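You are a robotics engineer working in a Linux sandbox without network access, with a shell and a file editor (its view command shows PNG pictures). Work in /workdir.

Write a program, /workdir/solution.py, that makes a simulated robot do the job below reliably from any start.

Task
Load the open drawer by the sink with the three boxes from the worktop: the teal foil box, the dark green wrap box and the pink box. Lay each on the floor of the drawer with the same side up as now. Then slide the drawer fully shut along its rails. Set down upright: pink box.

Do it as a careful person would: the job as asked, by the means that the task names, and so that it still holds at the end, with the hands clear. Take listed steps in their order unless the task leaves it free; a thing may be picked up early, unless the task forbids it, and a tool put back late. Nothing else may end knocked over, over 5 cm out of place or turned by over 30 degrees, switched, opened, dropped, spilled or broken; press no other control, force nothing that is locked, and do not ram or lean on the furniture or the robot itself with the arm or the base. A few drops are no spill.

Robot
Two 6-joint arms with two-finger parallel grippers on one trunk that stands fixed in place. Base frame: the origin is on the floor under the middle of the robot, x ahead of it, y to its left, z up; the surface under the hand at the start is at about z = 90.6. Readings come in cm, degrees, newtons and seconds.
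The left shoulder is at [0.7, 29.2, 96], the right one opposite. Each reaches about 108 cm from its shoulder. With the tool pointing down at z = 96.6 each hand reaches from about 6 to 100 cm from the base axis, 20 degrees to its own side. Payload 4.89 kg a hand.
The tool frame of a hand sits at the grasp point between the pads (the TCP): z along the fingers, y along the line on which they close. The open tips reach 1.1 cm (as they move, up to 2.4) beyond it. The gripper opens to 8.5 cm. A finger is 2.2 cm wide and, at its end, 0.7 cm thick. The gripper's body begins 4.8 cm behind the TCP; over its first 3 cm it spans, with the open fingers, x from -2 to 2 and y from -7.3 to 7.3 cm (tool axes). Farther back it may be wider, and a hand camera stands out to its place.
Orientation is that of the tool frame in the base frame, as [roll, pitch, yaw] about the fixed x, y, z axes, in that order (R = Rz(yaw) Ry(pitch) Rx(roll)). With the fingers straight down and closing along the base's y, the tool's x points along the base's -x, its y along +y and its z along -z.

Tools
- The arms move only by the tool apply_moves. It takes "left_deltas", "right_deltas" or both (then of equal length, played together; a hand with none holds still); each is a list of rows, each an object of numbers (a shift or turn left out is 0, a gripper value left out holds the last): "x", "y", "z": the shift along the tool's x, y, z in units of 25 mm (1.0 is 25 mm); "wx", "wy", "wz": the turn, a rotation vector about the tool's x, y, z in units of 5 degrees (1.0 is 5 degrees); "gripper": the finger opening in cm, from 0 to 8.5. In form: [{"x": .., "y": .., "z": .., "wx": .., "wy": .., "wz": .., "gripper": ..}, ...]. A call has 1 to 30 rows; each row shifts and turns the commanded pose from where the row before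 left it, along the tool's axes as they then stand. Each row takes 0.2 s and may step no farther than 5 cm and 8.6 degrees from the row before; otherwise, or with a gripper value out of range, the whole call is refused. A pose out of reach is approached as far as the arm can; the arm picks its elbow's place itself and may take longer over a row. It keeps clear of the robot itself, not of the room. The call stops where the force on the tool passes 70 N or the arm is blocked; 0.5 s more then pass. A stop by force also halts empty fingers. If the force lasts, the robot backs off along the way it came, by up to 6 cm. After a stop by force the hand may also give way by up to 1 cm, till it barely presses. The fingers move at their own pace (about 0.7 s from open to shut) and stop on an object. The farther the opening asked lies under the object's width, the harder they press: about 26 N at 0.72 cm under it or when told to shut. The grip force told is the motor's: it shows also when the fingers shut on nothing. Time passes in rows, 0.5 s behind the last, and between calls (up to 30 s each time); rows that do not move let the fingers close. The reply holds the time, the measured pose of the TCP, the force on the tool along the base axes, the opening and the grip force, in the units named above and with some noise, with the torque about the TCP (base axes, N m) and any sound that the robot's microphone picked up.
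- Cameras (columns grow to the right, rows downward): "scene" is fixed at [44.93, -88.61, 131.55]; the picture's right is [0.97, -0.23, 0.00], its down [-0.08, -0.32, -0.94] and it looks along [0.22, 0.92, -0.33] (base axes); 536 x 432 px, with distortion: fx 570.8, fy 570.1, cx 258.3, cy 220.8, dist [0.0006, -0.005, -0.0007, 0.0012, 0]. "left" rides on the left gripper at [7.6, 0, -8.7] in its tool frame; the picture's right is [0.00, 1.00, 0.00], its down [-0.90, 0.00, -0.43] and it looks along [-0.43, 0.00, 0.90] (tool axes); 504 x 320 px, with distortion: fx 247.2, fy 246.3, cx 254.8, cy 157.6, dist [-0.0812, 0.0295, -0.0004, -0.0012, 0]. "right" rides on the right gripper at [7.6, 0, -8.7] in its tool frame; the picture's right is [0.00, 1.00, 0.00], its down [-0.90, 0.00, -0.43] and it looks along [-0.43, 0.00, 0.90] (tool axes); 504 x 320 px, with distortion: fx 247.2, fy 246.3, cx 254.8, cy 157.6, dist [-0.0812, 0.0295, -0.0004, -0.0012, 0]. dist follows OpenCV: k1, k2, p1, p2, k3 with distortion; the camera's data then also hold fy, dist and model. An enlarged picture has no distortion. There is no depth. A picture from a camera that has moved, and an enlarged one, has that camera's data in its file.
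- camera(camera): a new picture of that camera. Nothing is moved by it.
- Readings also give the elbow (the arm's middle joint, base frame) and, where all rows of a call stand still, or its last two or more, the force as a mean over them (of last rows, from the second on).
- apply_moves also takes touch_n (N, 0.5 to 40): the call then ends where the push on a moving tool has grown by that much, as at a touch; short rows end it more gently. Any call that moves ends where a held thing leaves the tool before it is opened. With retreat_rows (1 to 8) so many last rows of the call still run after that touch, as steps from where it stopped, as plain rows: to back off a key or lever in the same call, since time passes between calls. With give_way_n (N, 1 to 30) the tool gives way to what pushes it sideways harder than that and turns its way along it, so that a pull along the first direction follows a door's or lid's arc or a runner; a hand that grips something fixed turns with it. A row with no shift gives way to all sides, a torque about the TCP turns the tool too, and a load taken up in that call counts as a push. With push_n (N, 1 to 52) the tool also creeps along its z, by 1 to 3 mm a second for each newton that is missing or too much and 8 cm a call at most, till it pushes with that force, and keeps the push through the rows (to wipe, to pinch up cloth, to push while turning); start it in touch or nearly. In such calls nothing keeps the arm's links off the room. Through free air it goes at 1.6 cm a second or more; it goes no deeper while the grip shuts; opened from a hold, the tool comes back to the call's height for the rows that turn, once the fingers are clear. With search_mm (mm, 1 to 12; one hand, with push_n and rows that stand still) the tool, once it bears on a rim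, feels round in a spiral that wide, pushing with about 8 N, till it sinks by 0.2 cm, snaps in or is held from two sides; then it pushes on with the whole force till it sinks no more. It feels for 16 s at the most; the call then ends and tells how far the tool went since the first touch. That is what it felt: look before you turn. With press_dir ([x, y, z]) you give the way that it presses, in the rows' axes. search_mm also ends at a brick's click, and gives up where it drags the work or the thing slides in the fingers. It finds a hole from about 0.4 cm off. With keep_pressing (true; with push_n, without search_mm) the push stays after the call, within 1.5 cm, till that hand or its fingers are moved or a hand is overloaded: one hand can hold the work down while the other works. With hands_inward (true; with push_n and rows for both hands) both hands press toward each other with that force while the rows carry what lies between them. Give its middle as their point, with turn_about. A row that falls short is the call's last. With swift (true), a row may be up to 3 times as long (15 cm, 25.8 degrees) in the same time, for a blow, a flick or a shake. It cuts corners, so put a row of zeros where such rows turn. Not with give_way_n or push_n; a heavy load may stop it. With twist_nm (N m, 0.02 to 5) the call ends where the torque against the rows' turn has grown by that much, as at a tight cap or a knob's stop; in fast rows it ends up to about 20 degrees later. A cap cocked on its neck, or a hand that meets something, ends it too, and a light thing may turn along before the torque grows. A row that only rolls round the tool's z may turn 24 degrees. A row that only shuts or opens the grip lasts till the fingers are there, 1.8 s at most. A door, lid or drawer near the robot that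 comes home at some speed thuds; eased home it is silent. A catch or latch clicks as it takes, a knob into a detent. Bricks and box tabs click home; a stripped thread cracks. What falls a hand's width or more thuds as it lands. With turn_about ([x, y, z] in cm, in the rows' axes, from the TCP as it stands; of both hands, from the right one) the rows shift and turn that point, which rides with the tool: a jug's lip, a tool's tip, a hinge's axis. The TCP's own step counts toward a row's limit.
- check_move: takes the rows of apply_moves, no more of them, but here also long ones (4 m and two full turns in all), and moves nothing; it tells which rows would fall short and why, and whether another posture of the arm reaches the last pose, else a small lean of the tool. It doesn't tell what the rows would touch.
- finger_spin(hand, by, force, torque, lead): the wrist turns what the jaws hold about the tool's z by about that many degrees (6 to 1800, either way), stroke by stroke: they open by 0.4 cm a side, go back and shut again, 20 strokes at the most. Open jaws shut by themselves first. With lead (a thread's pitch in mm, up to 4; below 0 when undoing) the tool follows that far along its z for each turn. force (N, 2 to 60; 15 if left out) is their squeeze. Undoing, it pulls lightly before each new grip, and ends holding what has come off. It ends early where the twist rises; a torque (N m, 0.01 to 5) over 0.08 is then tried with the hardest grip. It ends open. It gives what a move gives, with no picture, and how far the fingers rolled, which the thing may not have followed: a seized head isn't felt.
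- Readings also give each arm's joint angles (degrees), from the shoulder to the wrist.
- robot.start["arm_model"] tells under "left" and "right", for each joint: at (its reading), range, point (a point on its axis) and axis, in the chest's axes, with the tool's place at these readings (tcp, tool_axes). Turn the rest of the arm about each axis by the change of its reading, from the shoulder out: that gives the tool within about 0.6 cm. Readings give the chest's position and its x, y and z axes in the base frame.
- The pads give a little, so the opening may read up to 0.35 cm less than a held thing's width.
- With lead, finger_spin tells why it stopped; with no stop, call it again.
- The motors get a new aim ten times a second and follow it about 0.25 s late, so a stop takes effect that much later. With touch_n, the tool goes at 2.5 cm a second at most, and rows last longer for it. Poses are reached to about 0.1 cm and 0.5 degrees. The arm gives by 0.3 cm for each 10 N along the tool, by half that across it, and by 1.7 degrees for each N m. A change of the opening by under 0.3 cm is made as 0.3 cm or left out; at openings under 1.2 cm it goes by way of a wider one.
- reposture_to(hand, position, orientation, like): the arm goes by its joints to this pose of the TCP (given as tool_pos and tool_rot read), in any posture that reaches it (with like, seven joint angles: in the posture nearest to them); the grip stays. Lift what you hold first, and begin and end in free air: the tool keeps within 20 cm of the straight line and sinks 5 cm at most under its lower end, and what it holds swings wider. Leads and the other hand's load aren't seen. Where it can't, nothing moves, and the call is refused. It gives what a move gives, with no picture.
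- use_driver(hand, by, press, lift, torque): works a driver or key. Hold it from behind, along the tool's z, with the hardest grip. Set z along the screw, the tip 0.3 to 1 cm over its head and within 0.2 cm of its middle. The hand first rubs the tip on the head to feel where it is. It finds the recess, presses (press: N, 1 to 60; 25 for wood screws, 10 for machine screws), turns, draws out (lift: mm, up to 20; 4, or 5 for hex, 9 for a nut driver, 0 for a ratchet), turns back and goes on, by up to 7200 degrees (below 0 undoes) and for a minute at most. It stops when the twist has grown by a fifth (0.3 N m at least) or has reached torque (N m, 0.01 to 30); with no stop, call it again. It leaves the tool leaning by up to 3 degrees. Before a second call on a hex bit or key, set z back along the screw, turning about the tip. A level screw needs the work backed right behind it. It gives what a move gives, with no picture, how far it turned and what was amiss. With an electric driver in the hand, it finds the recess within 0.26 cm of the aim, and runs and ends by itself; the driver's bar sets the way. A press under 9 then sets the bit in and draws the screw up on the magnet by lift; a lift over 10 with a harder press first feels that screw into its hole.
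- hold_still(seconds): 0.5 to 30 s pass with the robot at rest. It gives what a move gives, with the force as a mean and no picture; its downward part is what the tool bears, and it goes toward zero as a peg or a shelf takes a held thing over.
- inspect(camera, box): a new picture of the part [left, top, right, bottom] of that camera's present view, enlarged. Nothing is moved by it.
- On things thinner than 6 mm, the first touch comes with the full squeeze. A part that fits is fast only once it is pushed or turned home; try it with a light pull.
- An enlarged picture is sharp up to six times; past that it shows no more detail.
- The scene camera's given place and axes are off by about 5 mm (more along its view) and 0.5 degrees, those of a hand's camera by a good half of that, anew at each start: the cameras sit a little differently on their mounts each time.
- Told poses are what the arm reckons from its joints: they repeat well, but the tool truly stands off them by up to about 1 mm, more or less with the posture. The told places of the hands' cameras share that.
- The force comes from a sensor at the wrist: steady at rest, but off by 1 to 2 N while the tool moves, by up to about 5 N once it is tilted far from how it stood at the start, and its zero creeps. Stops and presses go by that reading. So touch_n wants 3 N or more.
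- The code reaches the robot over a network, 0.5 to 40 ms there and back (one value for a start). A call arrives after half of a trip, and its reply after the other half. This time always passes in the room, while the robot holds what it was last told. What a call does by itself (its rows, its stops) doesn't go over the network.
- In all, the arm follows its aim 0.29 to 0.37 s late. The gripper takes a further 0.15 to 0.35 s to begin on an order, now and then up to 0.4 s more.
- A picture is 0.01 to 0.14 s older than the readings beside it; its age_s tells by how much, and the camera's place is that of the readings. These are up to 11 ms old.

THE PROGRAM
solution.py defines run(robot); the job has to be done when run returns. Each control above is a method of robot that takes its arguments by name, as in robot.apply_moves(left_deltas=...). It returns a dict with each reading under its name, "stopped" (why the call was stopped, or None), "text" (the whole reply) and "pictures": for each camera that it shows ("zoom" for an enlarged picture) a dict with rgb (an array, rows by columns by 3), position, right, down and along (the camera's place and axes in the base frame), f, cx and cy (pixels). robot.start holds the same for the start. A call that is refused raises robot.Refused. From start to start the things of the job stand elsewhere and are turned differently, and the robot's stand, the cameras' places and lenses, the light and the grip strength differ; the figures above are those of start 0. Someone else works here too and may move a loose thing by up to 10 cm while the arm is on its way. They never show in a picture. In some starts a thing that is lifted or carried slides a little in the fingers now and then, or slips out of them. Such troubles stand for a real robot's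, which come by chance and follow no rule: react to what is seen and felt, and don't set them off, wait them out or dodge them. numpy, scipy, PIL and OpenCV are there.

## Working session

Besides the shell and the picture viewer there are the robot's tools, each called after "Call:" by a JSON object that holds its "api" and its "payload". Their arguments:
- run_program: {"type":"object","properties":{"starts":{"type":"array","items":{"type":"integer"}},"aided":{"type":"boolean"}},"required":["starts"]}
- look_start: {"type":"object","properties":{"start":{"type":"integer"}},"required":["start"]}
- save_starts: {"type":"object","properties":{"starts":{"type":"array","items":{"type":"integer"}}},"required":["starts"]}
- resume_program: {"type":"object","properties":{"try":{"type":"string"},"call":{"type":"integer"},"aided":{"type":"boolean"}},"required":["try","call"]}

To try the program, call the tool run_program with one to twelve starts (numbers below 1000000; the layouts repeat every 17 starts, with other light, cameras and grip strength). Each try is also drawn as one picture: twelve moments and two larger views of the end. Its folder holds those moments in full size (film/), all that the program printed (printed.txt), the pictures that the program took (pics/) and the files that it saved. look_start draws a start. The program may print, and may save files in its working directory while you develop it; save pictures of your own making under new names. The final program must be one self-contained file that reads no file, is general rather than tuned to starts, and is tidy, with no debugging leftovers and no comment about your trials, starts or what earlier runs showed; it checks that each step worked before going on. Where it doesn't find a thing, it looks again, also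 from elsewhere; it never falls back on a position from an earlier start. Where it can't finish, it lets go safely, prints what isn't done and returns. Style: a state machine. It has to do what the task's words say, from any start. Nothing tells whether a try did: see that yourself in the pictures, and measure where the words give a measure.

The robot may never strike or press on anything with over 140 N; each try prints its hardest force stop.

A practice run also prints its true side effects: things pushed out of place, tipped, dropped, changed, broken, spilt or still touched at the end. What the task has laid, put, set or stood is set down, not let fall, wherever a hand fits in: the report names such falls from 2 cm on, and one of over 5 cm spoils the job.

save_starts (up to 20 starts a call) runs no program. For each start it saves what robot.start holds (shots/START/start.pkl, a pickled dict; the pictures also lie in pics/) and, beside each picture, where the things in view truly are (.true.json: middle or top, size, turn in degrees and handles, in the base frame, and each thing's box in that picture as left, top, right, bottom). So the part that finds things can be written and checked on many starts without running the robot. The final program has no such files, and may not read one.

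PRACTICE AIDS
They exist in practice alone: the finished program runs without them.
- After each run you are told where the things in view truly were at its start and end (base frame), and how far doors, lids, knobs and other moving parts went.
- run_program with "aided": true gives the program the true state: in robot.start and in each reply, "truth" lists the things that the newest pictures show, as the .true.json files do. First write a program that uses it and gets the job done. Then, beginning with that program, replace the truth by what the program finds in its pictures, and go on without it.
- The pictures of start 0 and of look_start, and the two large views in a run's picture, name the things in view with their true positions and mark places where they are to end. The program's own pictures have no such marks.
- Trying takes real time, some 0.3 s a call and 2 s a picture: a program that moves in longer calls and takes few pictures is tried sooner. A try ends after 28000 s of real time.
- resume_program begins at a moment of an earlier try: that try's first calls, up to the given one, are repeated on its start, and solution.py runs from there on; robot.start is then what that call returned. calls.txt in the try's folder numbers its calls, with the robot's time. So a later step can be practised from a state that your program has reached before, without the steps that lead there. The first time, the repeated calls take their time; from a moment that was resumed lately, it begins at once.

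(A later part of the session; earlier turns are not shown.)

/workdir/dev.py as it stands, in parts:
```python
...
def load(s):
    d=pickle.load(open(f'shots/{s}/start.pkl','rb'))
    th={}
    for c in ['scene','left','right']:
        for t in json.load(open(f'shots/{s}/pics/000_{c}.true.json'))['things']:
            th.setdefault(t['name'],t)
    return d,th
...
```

```bash
cd /workdir; ls -R runs/002_start0 | head -80; cat runs/002_start0/calls.txt; grep -v -E "^left_|chest|elbow" runs/002_start0/printed.txt | cut -c1-400 | head -260
```

```text
runs/002_start0:
calls.txt
film
film.png
log.pkl
pics
printed.txt
solution.py

runs/002_start0/film:
00_0s.png
01_7s.png
02_7s.png
03_14s.png
04_20s.png
05_29s.png
06_29s.png
07_34s.png
08_43s.png
09_49s.png
10_49s.png
11_49s.png

runs/002_start0/pics:
000_left.json
000_left.png
000_right.json
000_right.png
000_scene.json
000_scene.png
002_left.json
002_left.png
004_right.json
004_right.png
005_zoom.json
005_zoom.png
023_left.json
023_left.png
024_scene.json
024_scene.png
1 2.3 s apply_moves
2 2.3 s camera
3 4.2 s apply_moves
4 4.2 s camera
5 4.3 s inspect
6 7.3 s apply_moves
7 8.8 s apply_moves
8 10.6 s apply_moves
9 10.6 s check_move
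10 12.1 s apply_moves
11 14.0 s apply_moves
12 19.7 s apply_moves
13 20.7 s hold_still
14 22.4 s apply_moves
15 23.9 s hold_still
16 29.4 s hold_still
17 31.0 s apply_moves
18 34.0 s apply_moves
19 34.0 s camera
20 34.1 s camera
21 42.5 s apply_moves
22 45.1 s apply_moves
23 46.8 s apply_moves
24 49.4 s apply_moves
['Refused', 'start']
GOAL left [ 62.77  35.98 112.  ]
--- left away [] ["left joints allow a turn about the tool's z of"]
time: 2.3
right_tool_pos: [51.04, -23.15, 121.18]
right_tool_rot: [179.9, 0.0, -180.0]
right_force: [-0.3, 0.1, 0.6]
right_torque: [-0.02, -0.04, 0.0]
right_finger_gap: 8.52
right_finger_force: 0.1
right_joint angles: [6.7, -2.3, 0.0, 82.1, 79.9, 89.9, 6.8]
left joints allow a turn about the tool's z of: [120.0, -220.0]
--- camL ['left'] ['taken']
taken
GOAL right [ 54.29  -0.79 118.  ]
--- drawer a [] ["right joints allow a turn about the tool's z of"]
time: 4.2
right_tool_pos: [54.25, -0.75, 117.99]
right_tool_rot: [-179.9, -14.8, 134.8]
right_force: [-1.2, 0.7, 1.1]
right_torque: [-0.09, -0.17, -0.02]
right_finger_gap: 8.52
right_finger_force: 0.0
right_joint angles: [23.0, 19.6, 0.0, 61.1, 75.0, 76.3, 67.5]
right joints allow a turn about the tool's z of: [100.0, -240.0]
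--- camR ['right'] ['taken']
taken
--- zoom ['zoom'] ['2.39 times; it has an f, cx and cy of its own']
2.39 times; it has an f, cx and cy of its own
GOAL right [ 54.29  -0.79 115.  ]
--- drawer b [] ["right joints allow a turn about the tool's z of"]
time: 7.3
right_tool_pos: [54.33, -0.76, 114.95]
right_tool_rot: [179.6, -14.9, -134.7]
right_force: [-0.6, -0.2, 1.5]
right_torque: [0.05, -0.1, 0.04]
right_finger_gap: 8.52
right_finger_force: 0.1
right_joint angles: [29.7, 28.5, 0.0, 50.4, 64.4, 93.6, -15.1]
right joints allow a turn about the tool's z of: [190.0, -160.0]
GOAL right [ 61.36  -7.86 105.  ]
--- drawer c [] ["right joints allow a turn about the tool's z of"]
time: 8.8
right_tool_pos: [61.35, -7.94, 105.06]
right_tool_rot: [180.0, -14.8, -134.9]
right_force: [-1.0, -0.1, 1.4]
right_torque: [0.04, -0.2, 0.04]
right_finger_gap: 8.52
right_finger_force: 0.0
right_joint angles: [21.9, 29.4, 0.0, 63.8, 79.6, 95.8, -22.5]
right joints allow a turn about the tool's z of: [190.0, -150.0]
GOAL right [ 79.26 -15.54 115.9 ]
--- foil a [] ["right joints allow a turn about the tool's z of"]
time: 10.6
right_tool_pos: [79.25, -15.57, 115.99]
right_tool_rot: [-179.8, -0.2, -135.0]
right_force: [-0.2, 0.3, 1.0]
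right_torque: [-0.02, -0.01, 0.01]
right_finger_gap: 8.52
right_finger_force: 0.1
right_joint angles: [10.0, 45.5, 0.0, 23.0, 68.5, 90.3, -34.9]
right joints allow a turn about the tool's z of: [210.0, -140.0]
{'stopped': None, 'text': 'right hand would fall short: row 3, 4, 5, 6, 7, 8 (row 3: joint 3 at its end (1 is at the shoulder); short by 0.9 cm and 0.0 degrees; no clear posture reaches the last pose from here)', 'right hand would fall short': 'row 3, 4, 5, 6, 7, 8 (row 3: joint 3 at its end (1 is at the shoulder); short by 0.9 cm and 0.0 degrees; no clear posture reaches the last pose from here)'
GOAL right [ 79.26 -15.54 102.5 ]
--- foil b [] ["right joints allow a turn about the tool's z of"]
time: 12.1
right_tool_pos: [79.33, -15.55, 102.51]
right_tool_rot: [-179.7, -0.2, -135.1]
right_force: [-0.3, 0.7, 1.1]
right_torque: [-0.08, -0.05, 0.01]
right_finger_gap: 6.52
right_finger_force: 0.0
right_joint angles: [10.0, 40.6, 0.0, 51.7, 92.3, 90.3, -34.9]
right joints allow a turn about the tool's z of: [210.0, -140.0]
GOAL right [ 79.26 -15.54  94.5 ]
--- foil c [] ["right joints allow a turn about the tool's z of"]
time: 14.0
right_tool_pos: [79.27, -15.34, 94.96]
right_tool_rot: [-179.8, 0.4, -135.0]
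right_force: [-1.1, 3.4, 11.0]
right_torque: [-0.2, -0.09, 0.04]
right_finger_gap: 7.48
right_finger_force: 10.0
right_joint angles: [10.1, 41.9, 0.0, 60.7, 103.1, 89.9, -34.9]
right joints allow a turn about the tool's z of: [210.0, -140.0]
--- shut [] ['left_mean force', 'right_mean force', "right joints allow a turn about the tool's z of"]
time: 19.7
right_tool_pos: [79.27, -15.34, 94.95]
right_tool_rot: [-179.8, 0.4, -135.0]
right_force: [-0.9, 3.0, 10.8]
right_mean force: [-0.99, 3.07, 10.75]
right_torque: [-0.18, -0.1, 0.04]
right_finger_gap: 7.48
right_finger_force: 10.0
right_joint angles: [10.1, 41.9, 0.0, 60.7, 103.0, 89.9, -35.0]
right joints allow a turn about the tool's z of: [210.0, -140.0]
--- still [] ['left_mean force', 'right_mean force']
time: 20.7
right_tool_pos: [79.27, -15.34, 94.95]
right_tool_rot: [-179.8, 0.4, -135.0]
right_force: [-1.0, 3.1, 10.6]
right_mean force: [-0.9, 2.98, 10.72]
right_torque: [-0.2, -0.1, 0.05]
right_finger_gap: 7.48
right_finger_force: 10.2
right_joint angles: [10.1, 41.9, 0.0, 60.7, 103.0, 89.9, -35.0]
GOAL right [ 79.26 -15.54  97.5 ]
--- lift [] ["right joints allow a turn about the tool's z of", 'stopped in row 3 (right hand)']
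time: 22.4
right_tool_pos: [79.32, -15.77, 97.46]
right_tool_rot: [179.7, -0.2, -134.9]
right_force: [0.5, -1.2, 4.1]
right_torque: [0.0, -0.14, -0.03]
right_finger_gap: 4.76
right_finger_force: 3.8
right_joint angles: [9.7, 41.4, 0.0, 57.6, 98.7, 89.9, -35.3]
right joints allow a turn about the tool's z of: [210.0, -140.0]
stopped in row 3 (right hand): the held thing left the tool; the commanded pose is now the measured one
--- still [] ['left_mean force', 'right_mean force']
time: 23.9
right_tool_pos: [79.3, -15.78, 97.47]
right_tool_rot: [179.8, -0.1, -135.0]
right_force: [1.9, -0.2, 4.9]
right_mean force: [1.64, -0.17, 4.74]
right_torque: [-0.02, -0.12, -0.04]
right_finger_gap: 4.72
right_finger_force: 5.9
right_joint angles: [9.7, 41.3, 0.0, 57.8, 98.9, 89.8, -35.3]
--- still [] ['left_mean force', 'right_mean force']
time: 29.4
right_tool_pos: [79.3, -15.78, 97.47]
right_tool_rot: [179.8, -0.1, -135.0]
right_force: [1.9, -0.1, 5.0]
right_mean force: [1.85, -0.11, 4.79]
right_torque: [-0.03, -0.1, -0.04]
right_finger_gap: 4.72
right_finger_force: 5.2
right_joint angles: [9.7, 41.3, 0.0, 57.8, 98.9, 89.8, -35.3]
GOAL right [73.61 -9.88 97.5 ]
--- out [] ["right joints allow a turn about the tool's z of", 'stopped in row 3 (right hand)']
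time: 31.0
right_tool_pos: [74.02, -10.2, 97.55]
right_tool_rot: [179.9, 0.0, -135.0]
right_force: [0.6, -1.2, 3.4]
right_torque: [0.01, 0.0, 0.01]
right_finger_gap: 4.56
right_finger_force: 0.0
right_joint angles: [14.7, 37.0, 0.0, 65.0, 101.9, 89.9, -30.2]
right joints allow a turn about the tool's z of: [200.0, -140.0]
stopped in row 3 (right hand): the held thing left the tool; the commanded pose is now the measured one
GOAL right [44.74 -1.   97.5 ]
--- over [] ["right joints allow a turn about the tool's z of"]
time: 34.0
right_tool_pos: [44.69, -1.04, 97.36]
right_tool_rot: [179.9, 0.4, 135.0]
right_force: [-0.2, 0.5, 1.1]
right_torque: [-0.05, 0.0, -0.01]
right_finger_gap: 4.24
right_finger_force: 0.1
right_joint angles: [33.0, 12.1, 0.0, 102.0, 114.3, 90.3, 78.0]
right joints allow a turn about the tool's z of: [90.0, -250.0]
--- camL ['left'] ['taken']
taken
--- camS ['scene'] ['taken']
taken
GOAL right [44.74 -1.   78.  ]
--- in [] ["right joints allow a turn about the tool's z of"]
time: 42.5
right_tool_pos: [44.72, -0.98, 77.96]
right_tool_rot: [-179.9, 0.1, 135.0]
right_force: [-1.0, 1.1, 1.3]
right_torque: [-0.18, -0.12, 0.01]
right_finger_gap: 4.24
right_finger_force: 0.1
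right_joint angles: [33.0, 29.2, 0.0, 112.9, 142.0, 90.1, 77.9]
right joints allow a turn about the tool's z of: [90.0, -250.0]
GOAL right [44.74 -1.   75.  ]
--- down [] ["right joints allow a turn about the tool's z of", 'stopped in row 10 (right hand)']
time: 45.1
right_tool_pos: [44.75, -0.92, 75.48]
right_tool_rot: [-179.7, -0.3, 135.0]
right_force: [-1.8, 0.4, 2.6]
right_torque: [-0.1, -0.22, 0.01]
right_finger_gap: 4.24
right_finger_force: 0.1
right_joint angles: [32.9, 32.2, 0.0, 113.1, 144.9, 89.8, 77.8]
right joints allow a turn about the tool's z of: [90.0, -250.0]
stopped in row 10 (right hand): the force on the tool changed by as much as was asked; the commanded pose now lies on the row's line, as far along as the tool got
--- open [] ['left_mean force', 'right_mean force', "right joints allow a turn about the tool's z of"]
time: 46.8
right_tool_pos: [44.75, -0.92, 75.48]
right_tool_rot: [-179.7, -0.3, 135.0]
right_force: [-1.4, 0.1, 1.5]
right_mean force: [-1.22, 0.4, 1.52]
right_torque: [-0.02, -0.2, 0.0]
right_finger_gap: 6.24
right_finger_force: 0.1
right_joint angles: [32.9, 32.2, 0.0, 113.1, 144.9, 89.8, 77.8]
right joints allow a turn about the tool's z of: [90.0, -250.0]
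GOAL right [ 44.74  -1.   105.  ]
--- up [] ["right joints allow a turn about the tool's z of"]
time: 49.4
right_tool_pos: [44.59, -1.1, 105.03]
right_tool_rot: [179.9, -0.2, 135.1]
right_force: [-1.3, 0.6, 0.9]
right_torque: [-0.06, -0.19, 0.03]
right_finger_gap: 6.24
right_finger_force: 0.1
right_joint angles: [32.8, 8.6, 0.0, 94.4, 103.1, 89.8, 77.7]
right joints allow a turn about the tool's z of: [90.0, -250.0]
```

View /workdir/runs/002_start0/film.png

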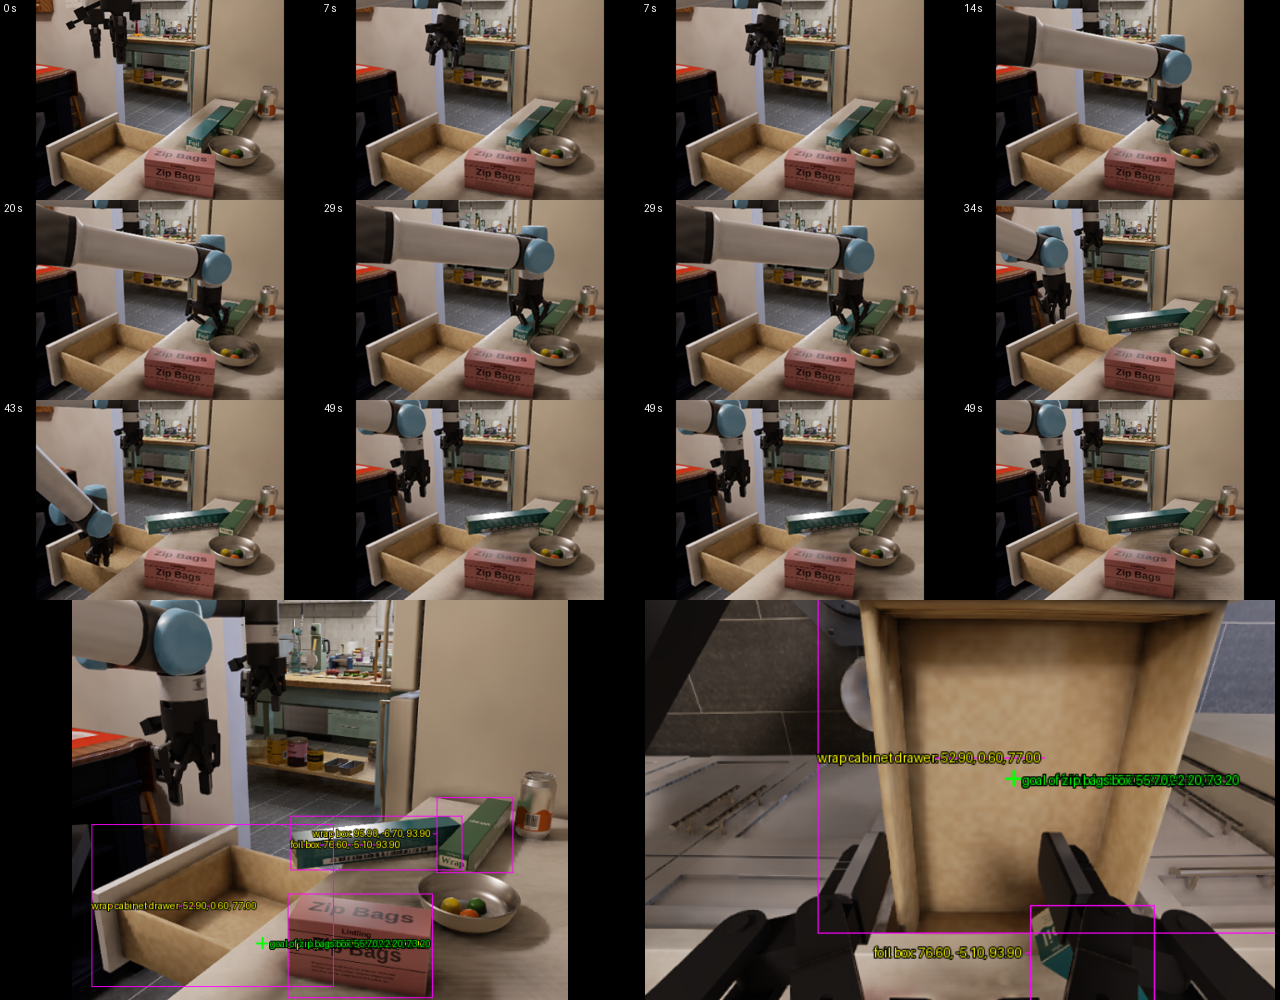

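```bash
cd /workdir; python3 -c "
import cv2,numpy as np
fs=['03_14s','04_20s','05_29s','07_34s']
ims=[cv2.imread(f'runs/002_start0/film/{f}.png') for f in fs]
print(ims[0].shape)
ims=[cv2.resize(i[150:380,270:520],None,fx=3.5,fy=3.5,interpolation=cv2.INTER_CUBIC) for i in ims]
ims=[(255*(i/255.)**.65).astype('uint8') for i in ims]
cv2.imwrite('v/a.png',np.vstack([np.hstack(ims[:2]),np.hstack(ims[2:])]))
ims=[cv2.imread(f'runs/002_start0/pics/{f}.png') for f in ['002_left','004_right','005_zoom','023_left']]
print([i.shape for i in ims])
ims=[cv2.resize(i,(882,560)) for i in ims]
cv2.imwrite('v/b.png',np.vstack([np.hstack(ims[:2]),np.hstack(ims[2:])]))
"; cat runs/002_start0/pics/005_zoom.json
```

```text
(400, 640, 3)
[(320, 504, 3), (320, 504, 3), (319, 504, 3), (320, 504, 3)]
{"position": [50.63, 2.95, 128.29], "right": [0.7105, 0.7038, -0.0016], "down": [0.6917, -0.6978, 0.1863], "along": [0.1299, -0.1335, -0.9825], "f": 590.0, "cx": 263.4, "cy": 264.5, "age_s": 0.022}
```

View /workdir/v/a.png

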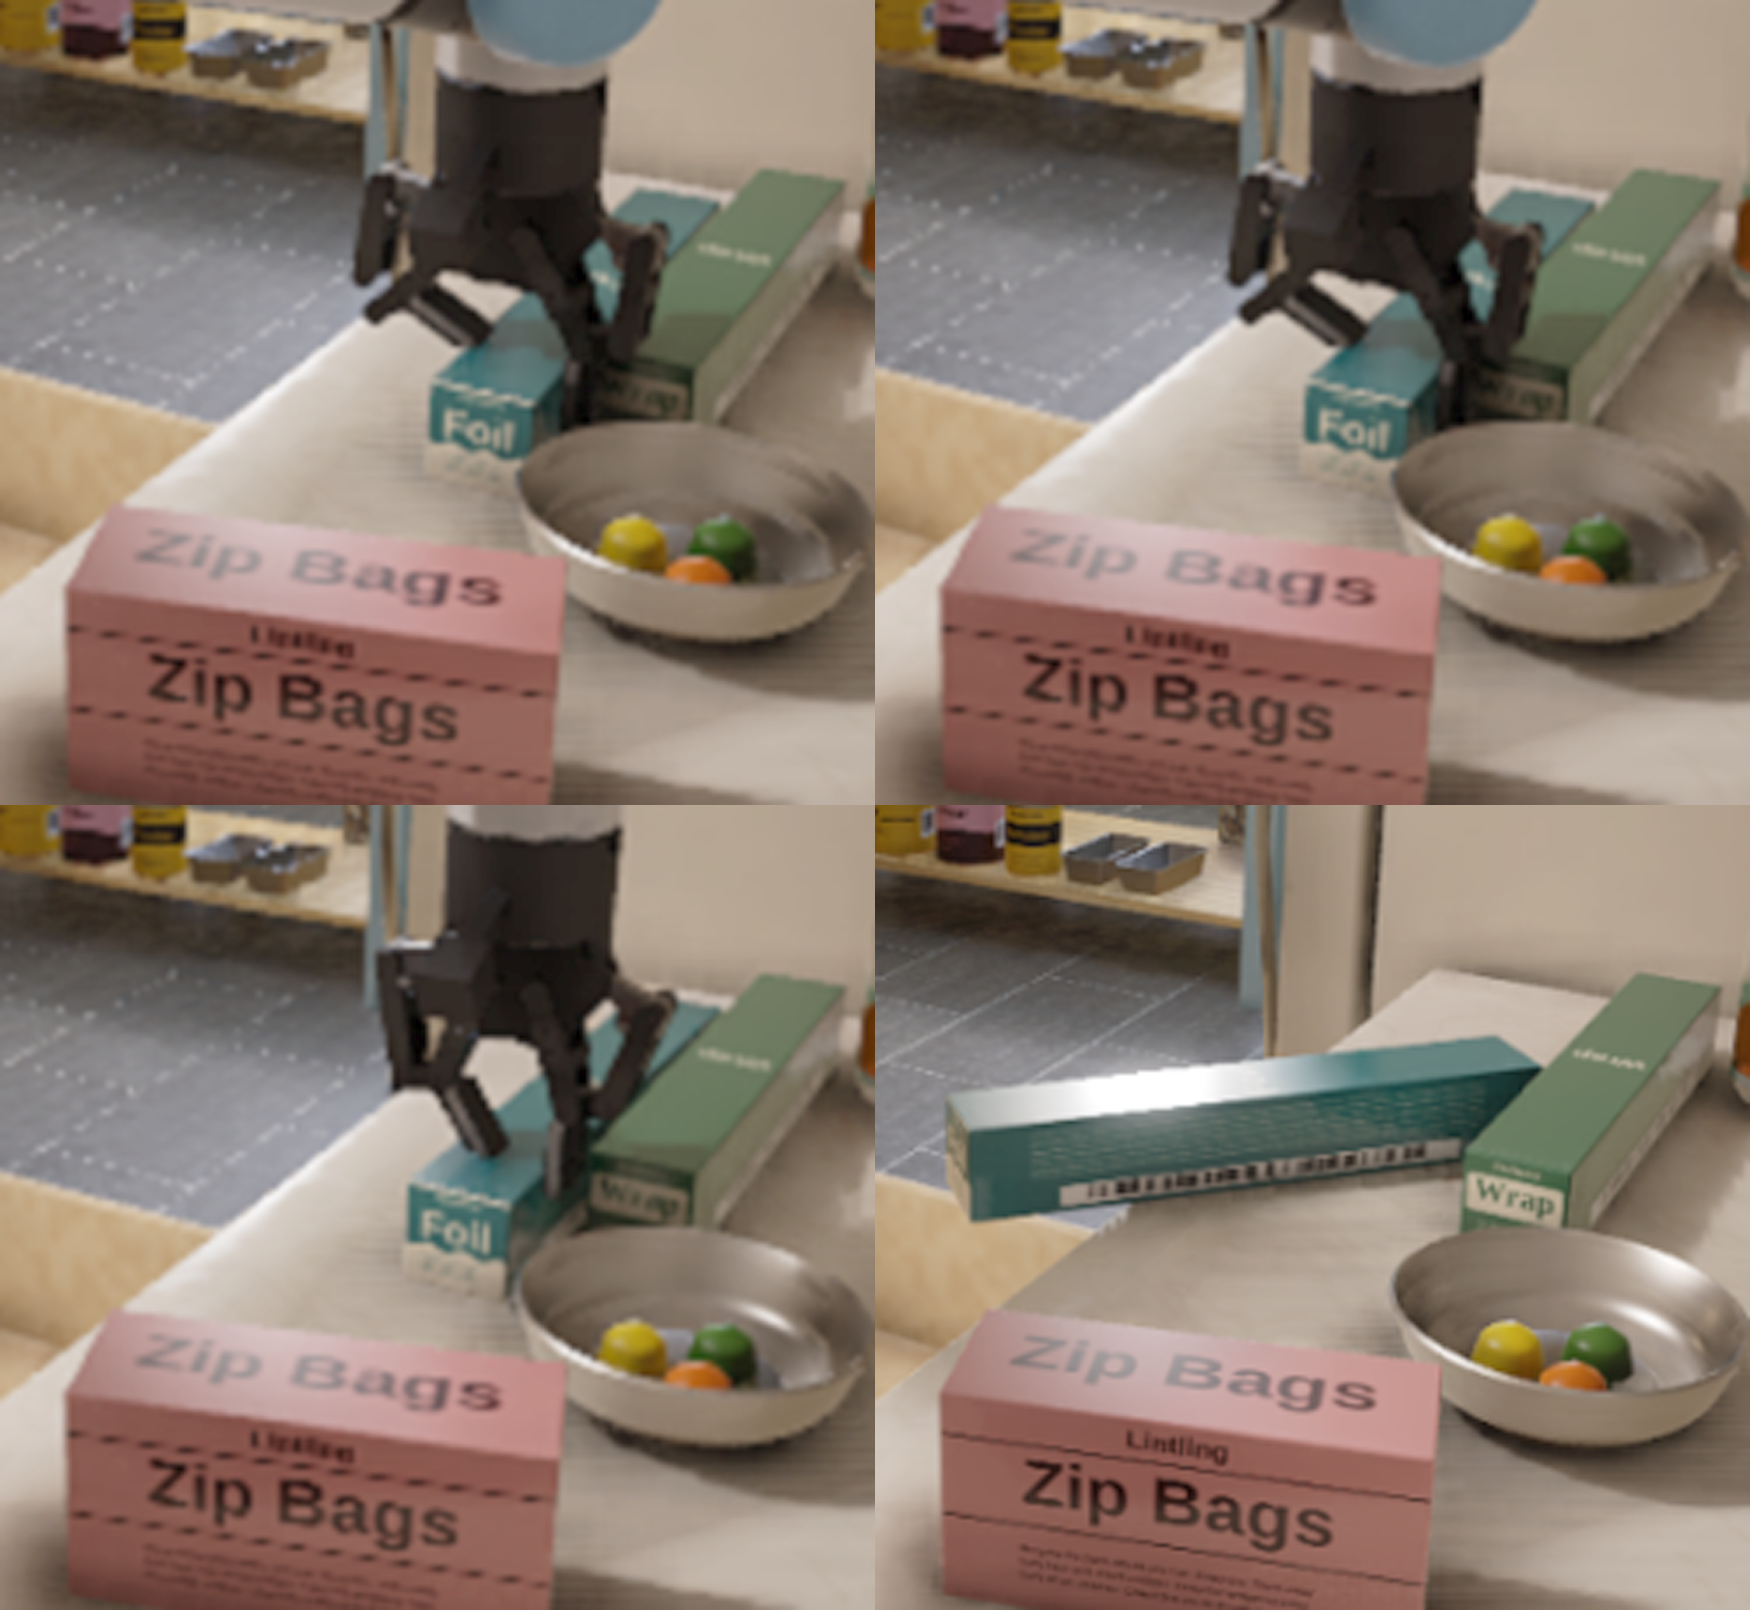

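View /workdir/v/b.png

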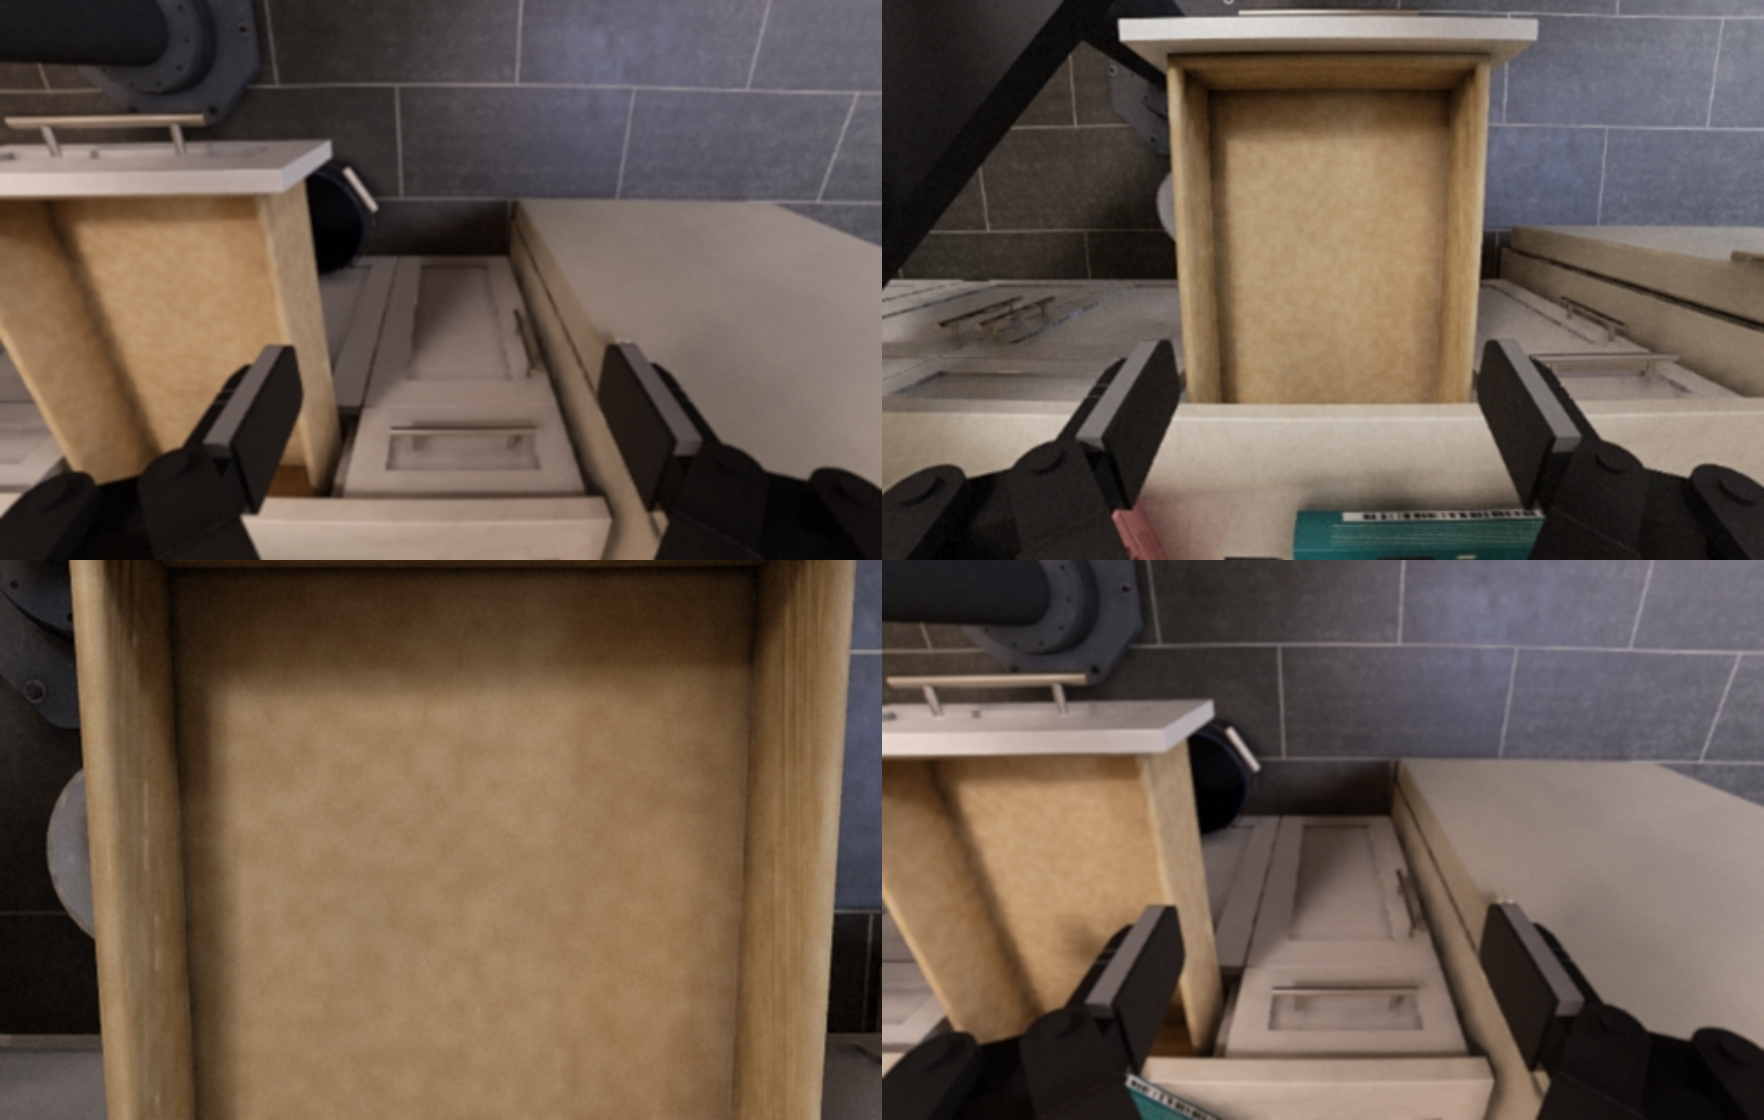

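```bash
cd /workdir; python3 -c "
import pickle
L=pickle.load(open('runs/002_start0/log.pkl','rb'))
for r in L:
    print(r.get('tag'),r.get('time'),[(t['name'][:4],t['centre'],t.get('yaw')) for t in r.get('truth',[]) if 'box' in t['name']], r.get('right_tool_pos'), r.get('right_tool_rot'))
"; python3 -c "
import cv2,numpy as np
fs=['00_0s','02_7s','03_14s']
ims=[cv2.imread(f'runs/002_start0/film/{f}.png') for f in fs]
ims=[cv2.resize(i[190:340,330:480],None,fx=4,fy=4,interpolation=cv2.INTER_CUBIC) for i in ims]
cv2.imwrite('v/a.png',np.hstack(ims))"
```

```text
None 0.0 [('foil', [82.8, -12.0, 93.9], 135.0), ('wrap', [95.9, -6.6, 93.9], 135.0), ('zip ', [62.9, -37.1, 95.4], -28.0)] [51.03, -23.15, 121.18] [179.9, 0.0, -180.0]
left away 2.3 [('foil', [82.8, -12.0, 93.9], 135.0), ('wrap', [95.9, -6.6, 93.9], 135.0), ('zip ', [62.9, -37.1, 95.4], -28.0)] [51.04, -23.15, 121.18] [179.9, 0.0, -180.0]
camL None [('foil', [82.8, -12.0, 93.9], 135.0), ('wrap', [95.9, -6.6, 93.9], 135.0), ('zip ', [62.9, -37.1, 95.4], -28.0)] None None
drawer a 4.2 [('foil', [82.8, -12.0, 93.9], 135.0), ('wrap', [95.9, -6.6, 93.9], 135.0), ('zip ', [62.9, -37.1, 95.4], -28.0)] [54.25, -0.75, 117.99] [-179.9, -14.8, 134.8]
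camR None [('foil', [82.8, -12.0, 93.9], 135.0), ('wrap', [95.9, -6.6, 93.9], 135.0), ('zip ', [62.9, -37.1, 95.4], -28.0)] None None
zoom None [('foil', [82.8, -12.0, 93.9], 135.0), ('wrap', [95.9, -6.6, 93.9], 135.0), ('zip ', [62.9, -37.1, 95.4], -28.0)] None None
drawer b 7.3 [('foil', [82.8, -12.0, 93.9], 135.0), ('wrap', [95.9, -6.6, 93.9], 135.0), ('zip ', [62.9, -37.1, 95.4], -28.0)] [54.33, -0.76, 114.95] [179.6, -14.9, -134.7]
drawer c 8.8 [('foil', [82.8, -12.0, 93.9], 135.0), ('wrap', [95.9, -6.6, 93.9], 135.0), ('zip ', [62.9, -37.1, 95.4], -28.0)] [61.35, -7.94, 105.06] [180.0, -14.8, -134.9]
foil a 10.6 [('foil', [82.8, -12.0, 93.9], 135.0), ('wrap', [95.9, -6.6, 93.9], 135.0), ('zip ', [62.9, -37.1, 95.4], -28.0)] [79.25, -15.57, 115.99] [-179.8, -0.2, -135.0]
foil b 12.1 [('foil', [82.8, -12.0, 93.9], 135.0), ('wrap', [95.9, -6.6, 93.9], 135.0), ('zip ', [62.9, -37.1, 95.4], -28.0)] [79.33, -15.55, 102.51] [-179.7, -0.2, -135.1]
foil c 14.0 [('foil', [87.2, -8.2, 93.9], 136.0), ('wrap', [95.9, -6.7, 93.9], 135.0), ('zip ', [62.9, -37.1, 95.4], -28.0), ('zip ', [92.1, -27.1, 53.8], -136.0)] [79.27, -15.34, 94.96] [-179.8, 0.4, -135.0]
shut 19.7 [('foil', [87.2, -8.2, 93.9], 136.0), ('wrap', [95.9, -6.7, 93.9], 135.0), ('zip ', [62.9, -37.1, 95.4], -28.0), ('zip ', [92.1, -27.1, 53.8], -136.0)] [79.27, -15.34, 94.95] [-179.8, 0.4, -135.0]
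still 20.7 [('foil', [87.2, -8.2, 93.9], 136.0), ('wrap', [95.9, -6.7, 93.9], 135.0), ('zip ', [62.9, -37.1, 95.4], -28.0), ('zip ', [92.1, -27.1, 53.8], -136.0)] [79.27, -15.34, 94.95] [-179.8, 0.4, -135.0]
lift 22.4 [('foil', [86.8, -8.0, 93.9], 134.0), ('wrap', [95.9, -6.7, 93.9], 135.0), ('zip ', [62.9, -37.1, 95.4], -28.0)] [79.32, -15.77, 97.46] [179.7, -0.2, -134.9]
still 23.9 [('foil', [86.8, -8.0, 93.9], 134.0), ('wrap', [95.9, -6.7, 93.9], 135.0), ('zip ', [62.9, -37.1, 95.4], -28.0)] [79.3, -15.78, 97.47] [179.8, -0.1, -135.0]
still 29.4 [('foil', [86.8, -8.0, 93.9], 134.0), ('wrap', [95.9, -6.7, 93.9], 135.0), ('zip ', [62.9, -37.1, 95.4], -28.0)] [79.3, -15.78, 97.47] [179.8, -0.1, -135.0]
out 31.0 [('foil', [83.2, -3.9, 93.9], 120.0), ('wrap', [95.9, -6.7, 93.9], 135.0), ('zip ', [62.9, -37.1, 95.4], -28.0)] [74.02, -10.2, 97.55] [179.9, 0.0, -135.0]
over 34.0 [('foil', [76.6, -5.1, 93.9], 92.0), ('wrap', [95.9, -6.7, 93.9], 135.0), ('zip ', [62.9, -37.1, 95.4], -28.0)] [44.69, -1.04, 97.36] [179.9, 0.4, 135.0]
camL None [('foil', [76.6, -5.1, 93.9], 92.0), ('wrap', [95.9, -6.7, 93.9], 135.0), ('zip ', [62.9, -37.1, 95.4], -28.0)] None None
camS None [('foil', [76.6, -5.1, 93.9], 92.0), ('wrap', [95.9, -6.7, 93.9], 135.0), ('zip ', [62.9, -37.1, 95.4], -28.0)] None None
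in 42.5 [('foil', [76.6, -5.1, 93.9], 92.0), ('wrap', [95.9, -6.7, 93.9], 135.0), ('zip ', [62.9, -37.1, 95.4], -28.0)] [44.72, -0.98, 77.96] [-179.9, 0.1, 135.0]
down 45.1 [('foil', [76.6, -5.1, 93.9], 92.0), ('wrap', [95.9, -6.7, 93.9], 135.0), ('zip ', [62.9, -37.1, 95.4], -28.0)] [44.75, -0.92, 75.48] [-179.7, -0.3, 135.0]
open 46.8 [('foil', [76.6, -5.1, 93.9], 92.0), ('wrap', [95.9, -6.7, 93.9], 135.0), ('zip ', [62.9, -37.1, 95.4], -28.0)] [44.75, -0.92, 75.48] [-179.7, -0.3, 135.0]
up 49.4 [('foil', [76.6, -5.1, 93.9], 92.0), ('wrap', [95.9, -6.7, 93.9], 135.0), ('zip ', [62.9, -37.1, 95.4], -28.0)] [44.59, -1.1, 105.03] [179.9, -0.2, 135.1]
```

View /workdir/v/a.png

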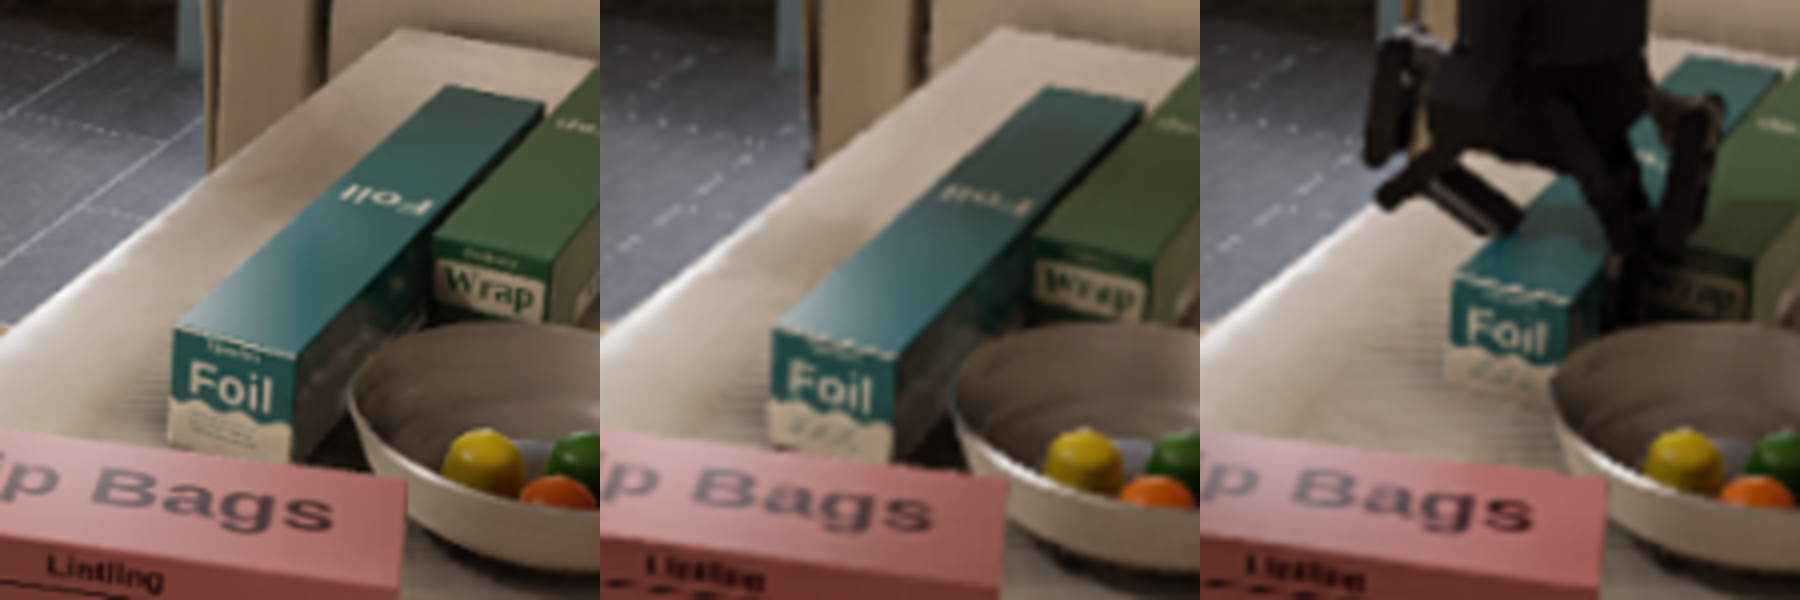

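```bash
cd /workdir; cat > solution.py <<'E'
import numpy as np, pickle, time
from scipy.spatial.transform import Rotation as Rot
U=np.array([-1,1,0])/2**.5; V=np.array([1,1,0])/2**.5; Z=np.array([0,0,1.])
def down(az,lean=0):
    a=np.radians(az); x=np.array([np.cos(a),np.sin(a),0]); z=-Z
    R=np.c_[x,np.cross(z,x),z]
    return R@Rot.from_euler('y',lean,degrees=True).as_matrix()
class B:
    def __init__(s,robot): s.r=robot; s.last=robot.start; s.log=[robot.start]
    def pose(s,h): return np.array(s.last[h+'_tool_pos']),Rot.from_euler('xyz',s.last[h+'_tool_rot'],degrees=True).as_matrix()
    def rows(s,h,p1,R1,step=4,ang=8,grip=None):
        p0,R0=s.pose(h)
        w=Rot.from_matrix(R0.T@R1).as_rotvec(degrees=True)
        n=max(1,int(np.ceil(max(np.linalg.norm(p1-p0)/step,np.linalg.norm(w)/ang))))
        rows=[]
        for i in range(n):
            R=R0@Rot.from_rotvec(w*i/n,degrees=True).as_matrix()
            d=R.T@(p1-p0)/n/2.5
            rows.append(dict(zip(['x','y','z','wx','wy','wz'],map(float,[*d,*(w/n/5)]))))
        if grip is not None: rows[0]['gripper']=grip
        return rows
    def note(s,r,tag):
        s.last={**s.last,**r}; s.log.append(dict(r,tag=tag))
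        l=s.last
        print('---',tag,l['time'],l['right_tool_pos'],l['right_tool_rot'],'F',l['right_force'],'T',l['right_torque'],l['right_finger_gap'],l['right_finger_force'],r['stopped'],[k for k in r if 'sound' in k or 'hear' in k],[(t['name'][:4],t['centre'],t.get('yaw'),t.get('tilt'),t.get('now')) for t in r.get('truth',[]) if t['name'] in s.watch])
        return r
    watch=[]
    def go(s,h,p,R,tag='',step=4,grip=None,**k):
        rows=s.rows(h,np.array(p,float),R,step=step,grip=grip)+([] if k else [{'x':0.}]*2)
        while rows:
            r=s.note(s.r.apply_moves(**{h+'_deltas':rows[:30]},**k),tag); rows=rows[30:]
            if r['stopped']: break
        return r
    def grip(s,h,g,tag=''):
        return s.note(s.r.apply_moves(**{h+'_deltas':[{'gripper':g}]}),tag)
    def cam(s,c,tag): s.log.append(dict(s.r.camera(camera=c),tag=tag))
    def zoom(s,c,box,tag): s.log.append(dict(s.r.inspect(camera=c,box=box),tag=tag))
    def eye(s,h,pos,target,off=14):
        d=target-pos; az=np.degrees(np.arctan2(-d[1],-d[0])); t=np.degrees(np.arctan2(np.hypot(*d[:2]),-d[2]))
        R=down(az,-(t-off)); s.go(h,pos-R@[7.6,0,-8.7],R,'eye')
    def T(s,n): return [t for t in s.last['truth'] if t['name']==n][0]
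def run(robot):
    b=B(robot)
    T={t['name']:t for t in robot.start['truth']}
    c=np.array(T['wrap cabinet drawer inside']['top']); c0=c*[1,1,0]
    try:
        E=c0+U*27+V*30+Z*120
        b.eye('left',E,c0+U*3+Z*86); b.cam('left','L drawer'); b.zoom('left',[130,10,400,220],'L drawer z')
        b.go('right',c0+U*2+Z*114,down(135,12),'drawer a'); b.cam('right','R a')
        b.zoom('right',[120,0,270,100],'z1');b.zoom('right',[260,0,410,100],'z2');b.zoom('right',[160,170,350,280],'z3')
        b.go('right',c0+U*3+Z*114,down(225,12),'drawer b'); b.cam('right','R b')
        b.go('right',c0+U*8+Z*114,down(315,12),'drawer c'); b.cam('right','R c')
        b.go('right',c0+U*8+Z*114,down(225,12),'drawer c')
        f=np.array(T['foil box']['centre'])
        b.eye('left',E,f); b.cam('left','L top')
        b.eye('right',c0-U*8+V*5+Z*127,c0-U*28+V*5+Z*95,off=22); b.cam('right','R top')
        b.watch=['foil box']
        for h,off in[(14,7),(8,7),(5,7),(5,7),(5,7)]:
            t=b.T('foil box'); f=np.array(t['centre']); az=(t['yaw']+90-75)%180+75; R=down(az)
            b.go('right',f+R[:,0]*off+Z*h,R,'hover',grip=7.5); b.cam('right',f'R hover{h}')
        g=f+R[:,0]*off+Z*.6
        b.go('right',g,R,'foil c',step=1,touch_n=4); b.cam('right','R down'); b.cam('left','L down')
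        b.grip('right',4.2,'shut')
        b.note(robot.hold_still(seconds=0.5),'still'); b.cam('right','R shut')
        b.go('right',g+Z*3,R,'lift',step=1)
        b.note(robot.hold_still(seconds=1),'still')
        b.note(robot.hold_still(seconds=5),'still'); b.cam('right','R lifted'); b.cam('left','L lifted')
        b.go('right',g+Z*3+U*6,R,'out',step=3)
        b.go('right',c0+Z*97.5,R,'out',step=3)
        q=c0+U*(3.6+off)-V*7
        b.go('right',q+Z*97.5,down(135),'over',step=3)
        b.eye('left',E,c0+U*3+Z*90); b.cam('left','L over'); b.cam('right','R over');b.cam('scene','S over')
        b.zoom('left',[180,20,360,140],'L hand')
        b.go('right',q+Z*78,down(135),'in',step=2,touch_n=5); b.cam('left','L in'); b.cam('right','R in')
        b.go('right',q+Z*75,down(135),'down',step=.3,touch_n=4)
        b.grip('right',6.2,'open')
        b.go('right',q+Z*105,down(135),'up',step=3)
        b.go('right',c0+U*2+Z*114,down(135,12),'drawer a'); b.cam('right','R a')
        b.watch=['foil box','wrap cabinet drawer']
        h=np.array(T['wrap cabinet drawer']['handles'][0]); R=down(135,-18)
        b.go('right',h+U*5+Z*20,R,'pre',grip=0)
        b.go('right',h+U*5,R,'pre2');b.cam('right','R handle')
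        b.go('right',h-U*1,R,'touch',step=.5,touch_n=3)
        b.go('right',h-U*20,R,'push',step=1)
        b.go('right',h-U*34,R,'push',step=1)
        b.go('right',h-U*41,R,'home',step=.3,touch_n=15); print(b.last['text'])
        b.go('right',h-U*30,R,'back');b.cam('right','R shut')
        b.go('right',c0+Z*114,down(135,12),'drawer a'); b.cam('right','R a'); b.cam('left','L shut')
    finally:
        pickle.dump(b.log,open('log.pkl','wb'))
E
```

```text
(no output)
```

Call:
{"api": "run_program", "payload": {"starts": [4], "aided": true}}

```text
start 4: the program ran to its end; ended at 99 s after 66 calls; force stops 0; side effects: none; picture: runs/003_start4/film.png
truly, at the start (base frame, cm): foil box middle [79.8, -11.7, 93.9], turned 142.0 degrees; wrap cabinet drawer inside top [59.2, -5.7, 73.2], turned -135.0 degrees; wrap box middle [96.2, -13.4, 93.9], turned 135.0 degrees; zip bags box middle [66.2, -46.0, 95.4], turned -11.0 degrees; wrap cabinet drawer middle [56.5, -3.0, 77.0], slid to 39.0 (shut 0.0, open 40.0)
truly, at the end (base frame, cm): foil box middle [79.9, -36.4, 75.7], turned 44.0 degrees; wrap box middle [96.2, -13.4, 93.9], turned 135.0 degrees; zip bags box middle [66.2, -46.0, 95.4], turned -11.0 degrees; wrap cabinet drawer middle [84.1, -30.5, 77.0], slid to -0.0 (shut 0.0, open 40.0); scrap bowl middle [81.7, -35.7, 93.5], turned 135.0 degrees; carrot top middle [81.1, -37.7, 93.0], turned 135.0 degrees
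truly, parts that move: wrap cabinet drawer slides from 0 (shut) to 400 (open) mm: 390 at the start, -0 to 390 on the way, -0 at the end; tray cabinet drawer slides from 0 (shut) to 400 (open) mm: 0 at the start, 0 to 0 on the way, 0 at the end; wrap cabinet door turns from 0 (shut) to 100 (open) degrees: 0 at the start, 0 to 0 on the way, 0 at the end
14.01, 78.76] [-180.0, 18.1, 135.2] F [0.7, -0.3, 0.0] T [0.02, 0.07, -0.05] 0.0 33.2 stopped in row 9 (right hand): the force on the tool changed by as much as was asked; the commanded pose now lies on the row's line, as far along as the tool got [] [('foil', [51.9, -8.4, 75.7], 44.0, 0, None), ('wrap', [56.7, -3.2, 77.0], None, None, 38.64)]
--- push 86.9 [54.75, -1.25, 78.86] [-179.9, 17.8, 134.9] F [-1.0, 1.4, -0.2] T [0.09, 0.19, -0.06] 0.0 30.9 None [] [('foil', [66.9, -23.5, 75.7], 44.0, 0, None), ('wrap', [71.8, -18.3, 77.0], None, None, 17.32)]
--- push 91.0 [64.76, -11.26, 78.93] [-180.0, 18.2, 135.0] F [-1.7, 2.0, -0.4] T [0.03, 0.07, -0.04] 0.0 30.8 None [] [('foil', [77.0, -33.5, 75.7], 44.0, 0, None), ('wrap', [81.8, -28.3, 77.0], None, None, 3.16)]
--- home 94.6 [67.02, -13.54, 78.73] [180.0, 17.9, 135.1] F [0.8, 0.4, -0.7] T [0.07, 0.16, -0.04] 0.0 33.0 stopped in row 15 (right hand): the force on the tool changed by as much as was asked; the commanded pose now lies on the row's line, as far along as the tool got ['heard'] [('foil', [79.9, -36.4, 75.7], 44.0, 0, None), ('wrap', [84.1, -30.5, 77.0], None, None, -0.0)]
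time: 94.6
left_tool_pos: [60.07, 23.32, 117.88]
left_tool_rot: [-179.8, 38.0, 83.8]
left_force: [-1.3, -0.6, -0.9]
left_torque: [-0.05, -0.17, 0.16]
left_finger_gap: 8.51
left_finger_force: 0.1
left_joint angles: [-9.9, 7.1, 0.0, 81.5, 76.3, 53.8, -110.2]
left_elbow: [11.29, 42.21, 138.2]
right_tool_pos: [67.02, -13.54, 78.73]
right_tool_rot: [180.0, 17.9, 135.1]
right_force: [0.8, 0.4, -0.7]
right_torque: [0.07, 0.16, -0.04]
right_finger_gap: 0.0
right_finger_force: 33.0
right_joint angles: [19.3, 39.4, 0.0, 97.2, 144.5, 106.1, 63.1]
right_elbow: [31.21, -32.41, 128.9]
right joints allow a turn about the tool's z of: [110.0, -230.0]
chest position: [0.0, 0.0, 96.0]
chest axes: [[1.0, 0.0, 0.0], [0.0, 1.0, 0.0], [0.0, 0.0, 1.0]]
heard: click
stopped in row 15 (right hand): the force on the tool changed by as much as was asked; the commanded pose now lies on the row's line, as far along as the tool got
--- back 96.1 [61.91, -8.42, 78.88] [-180.0, 18.2, 135.1] F [0.7, -0.5, -0.4] T [0.06, 0.04, -0.03] 0.0 32.9 None [] [('foil', [79.9, -36.4, 75.7], 44.0, 0, None), ('wrap', [84.1, -30.5, 77.0], None, None, -0.0)]
--- drawer a 99.1 [59.15, -5.79, 114.04] [179.7, -12.1, 135.1] F [-0.9, -0.6, -0.9] T [0.11, -0.12, -0.03] 0.0 33.3 None [] [('foil', [79.9, -36.4, 75.7], 44.0, 0, None), ('wrap', [84.1, -30.5, 77.0], None, None, -0.0)]
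```

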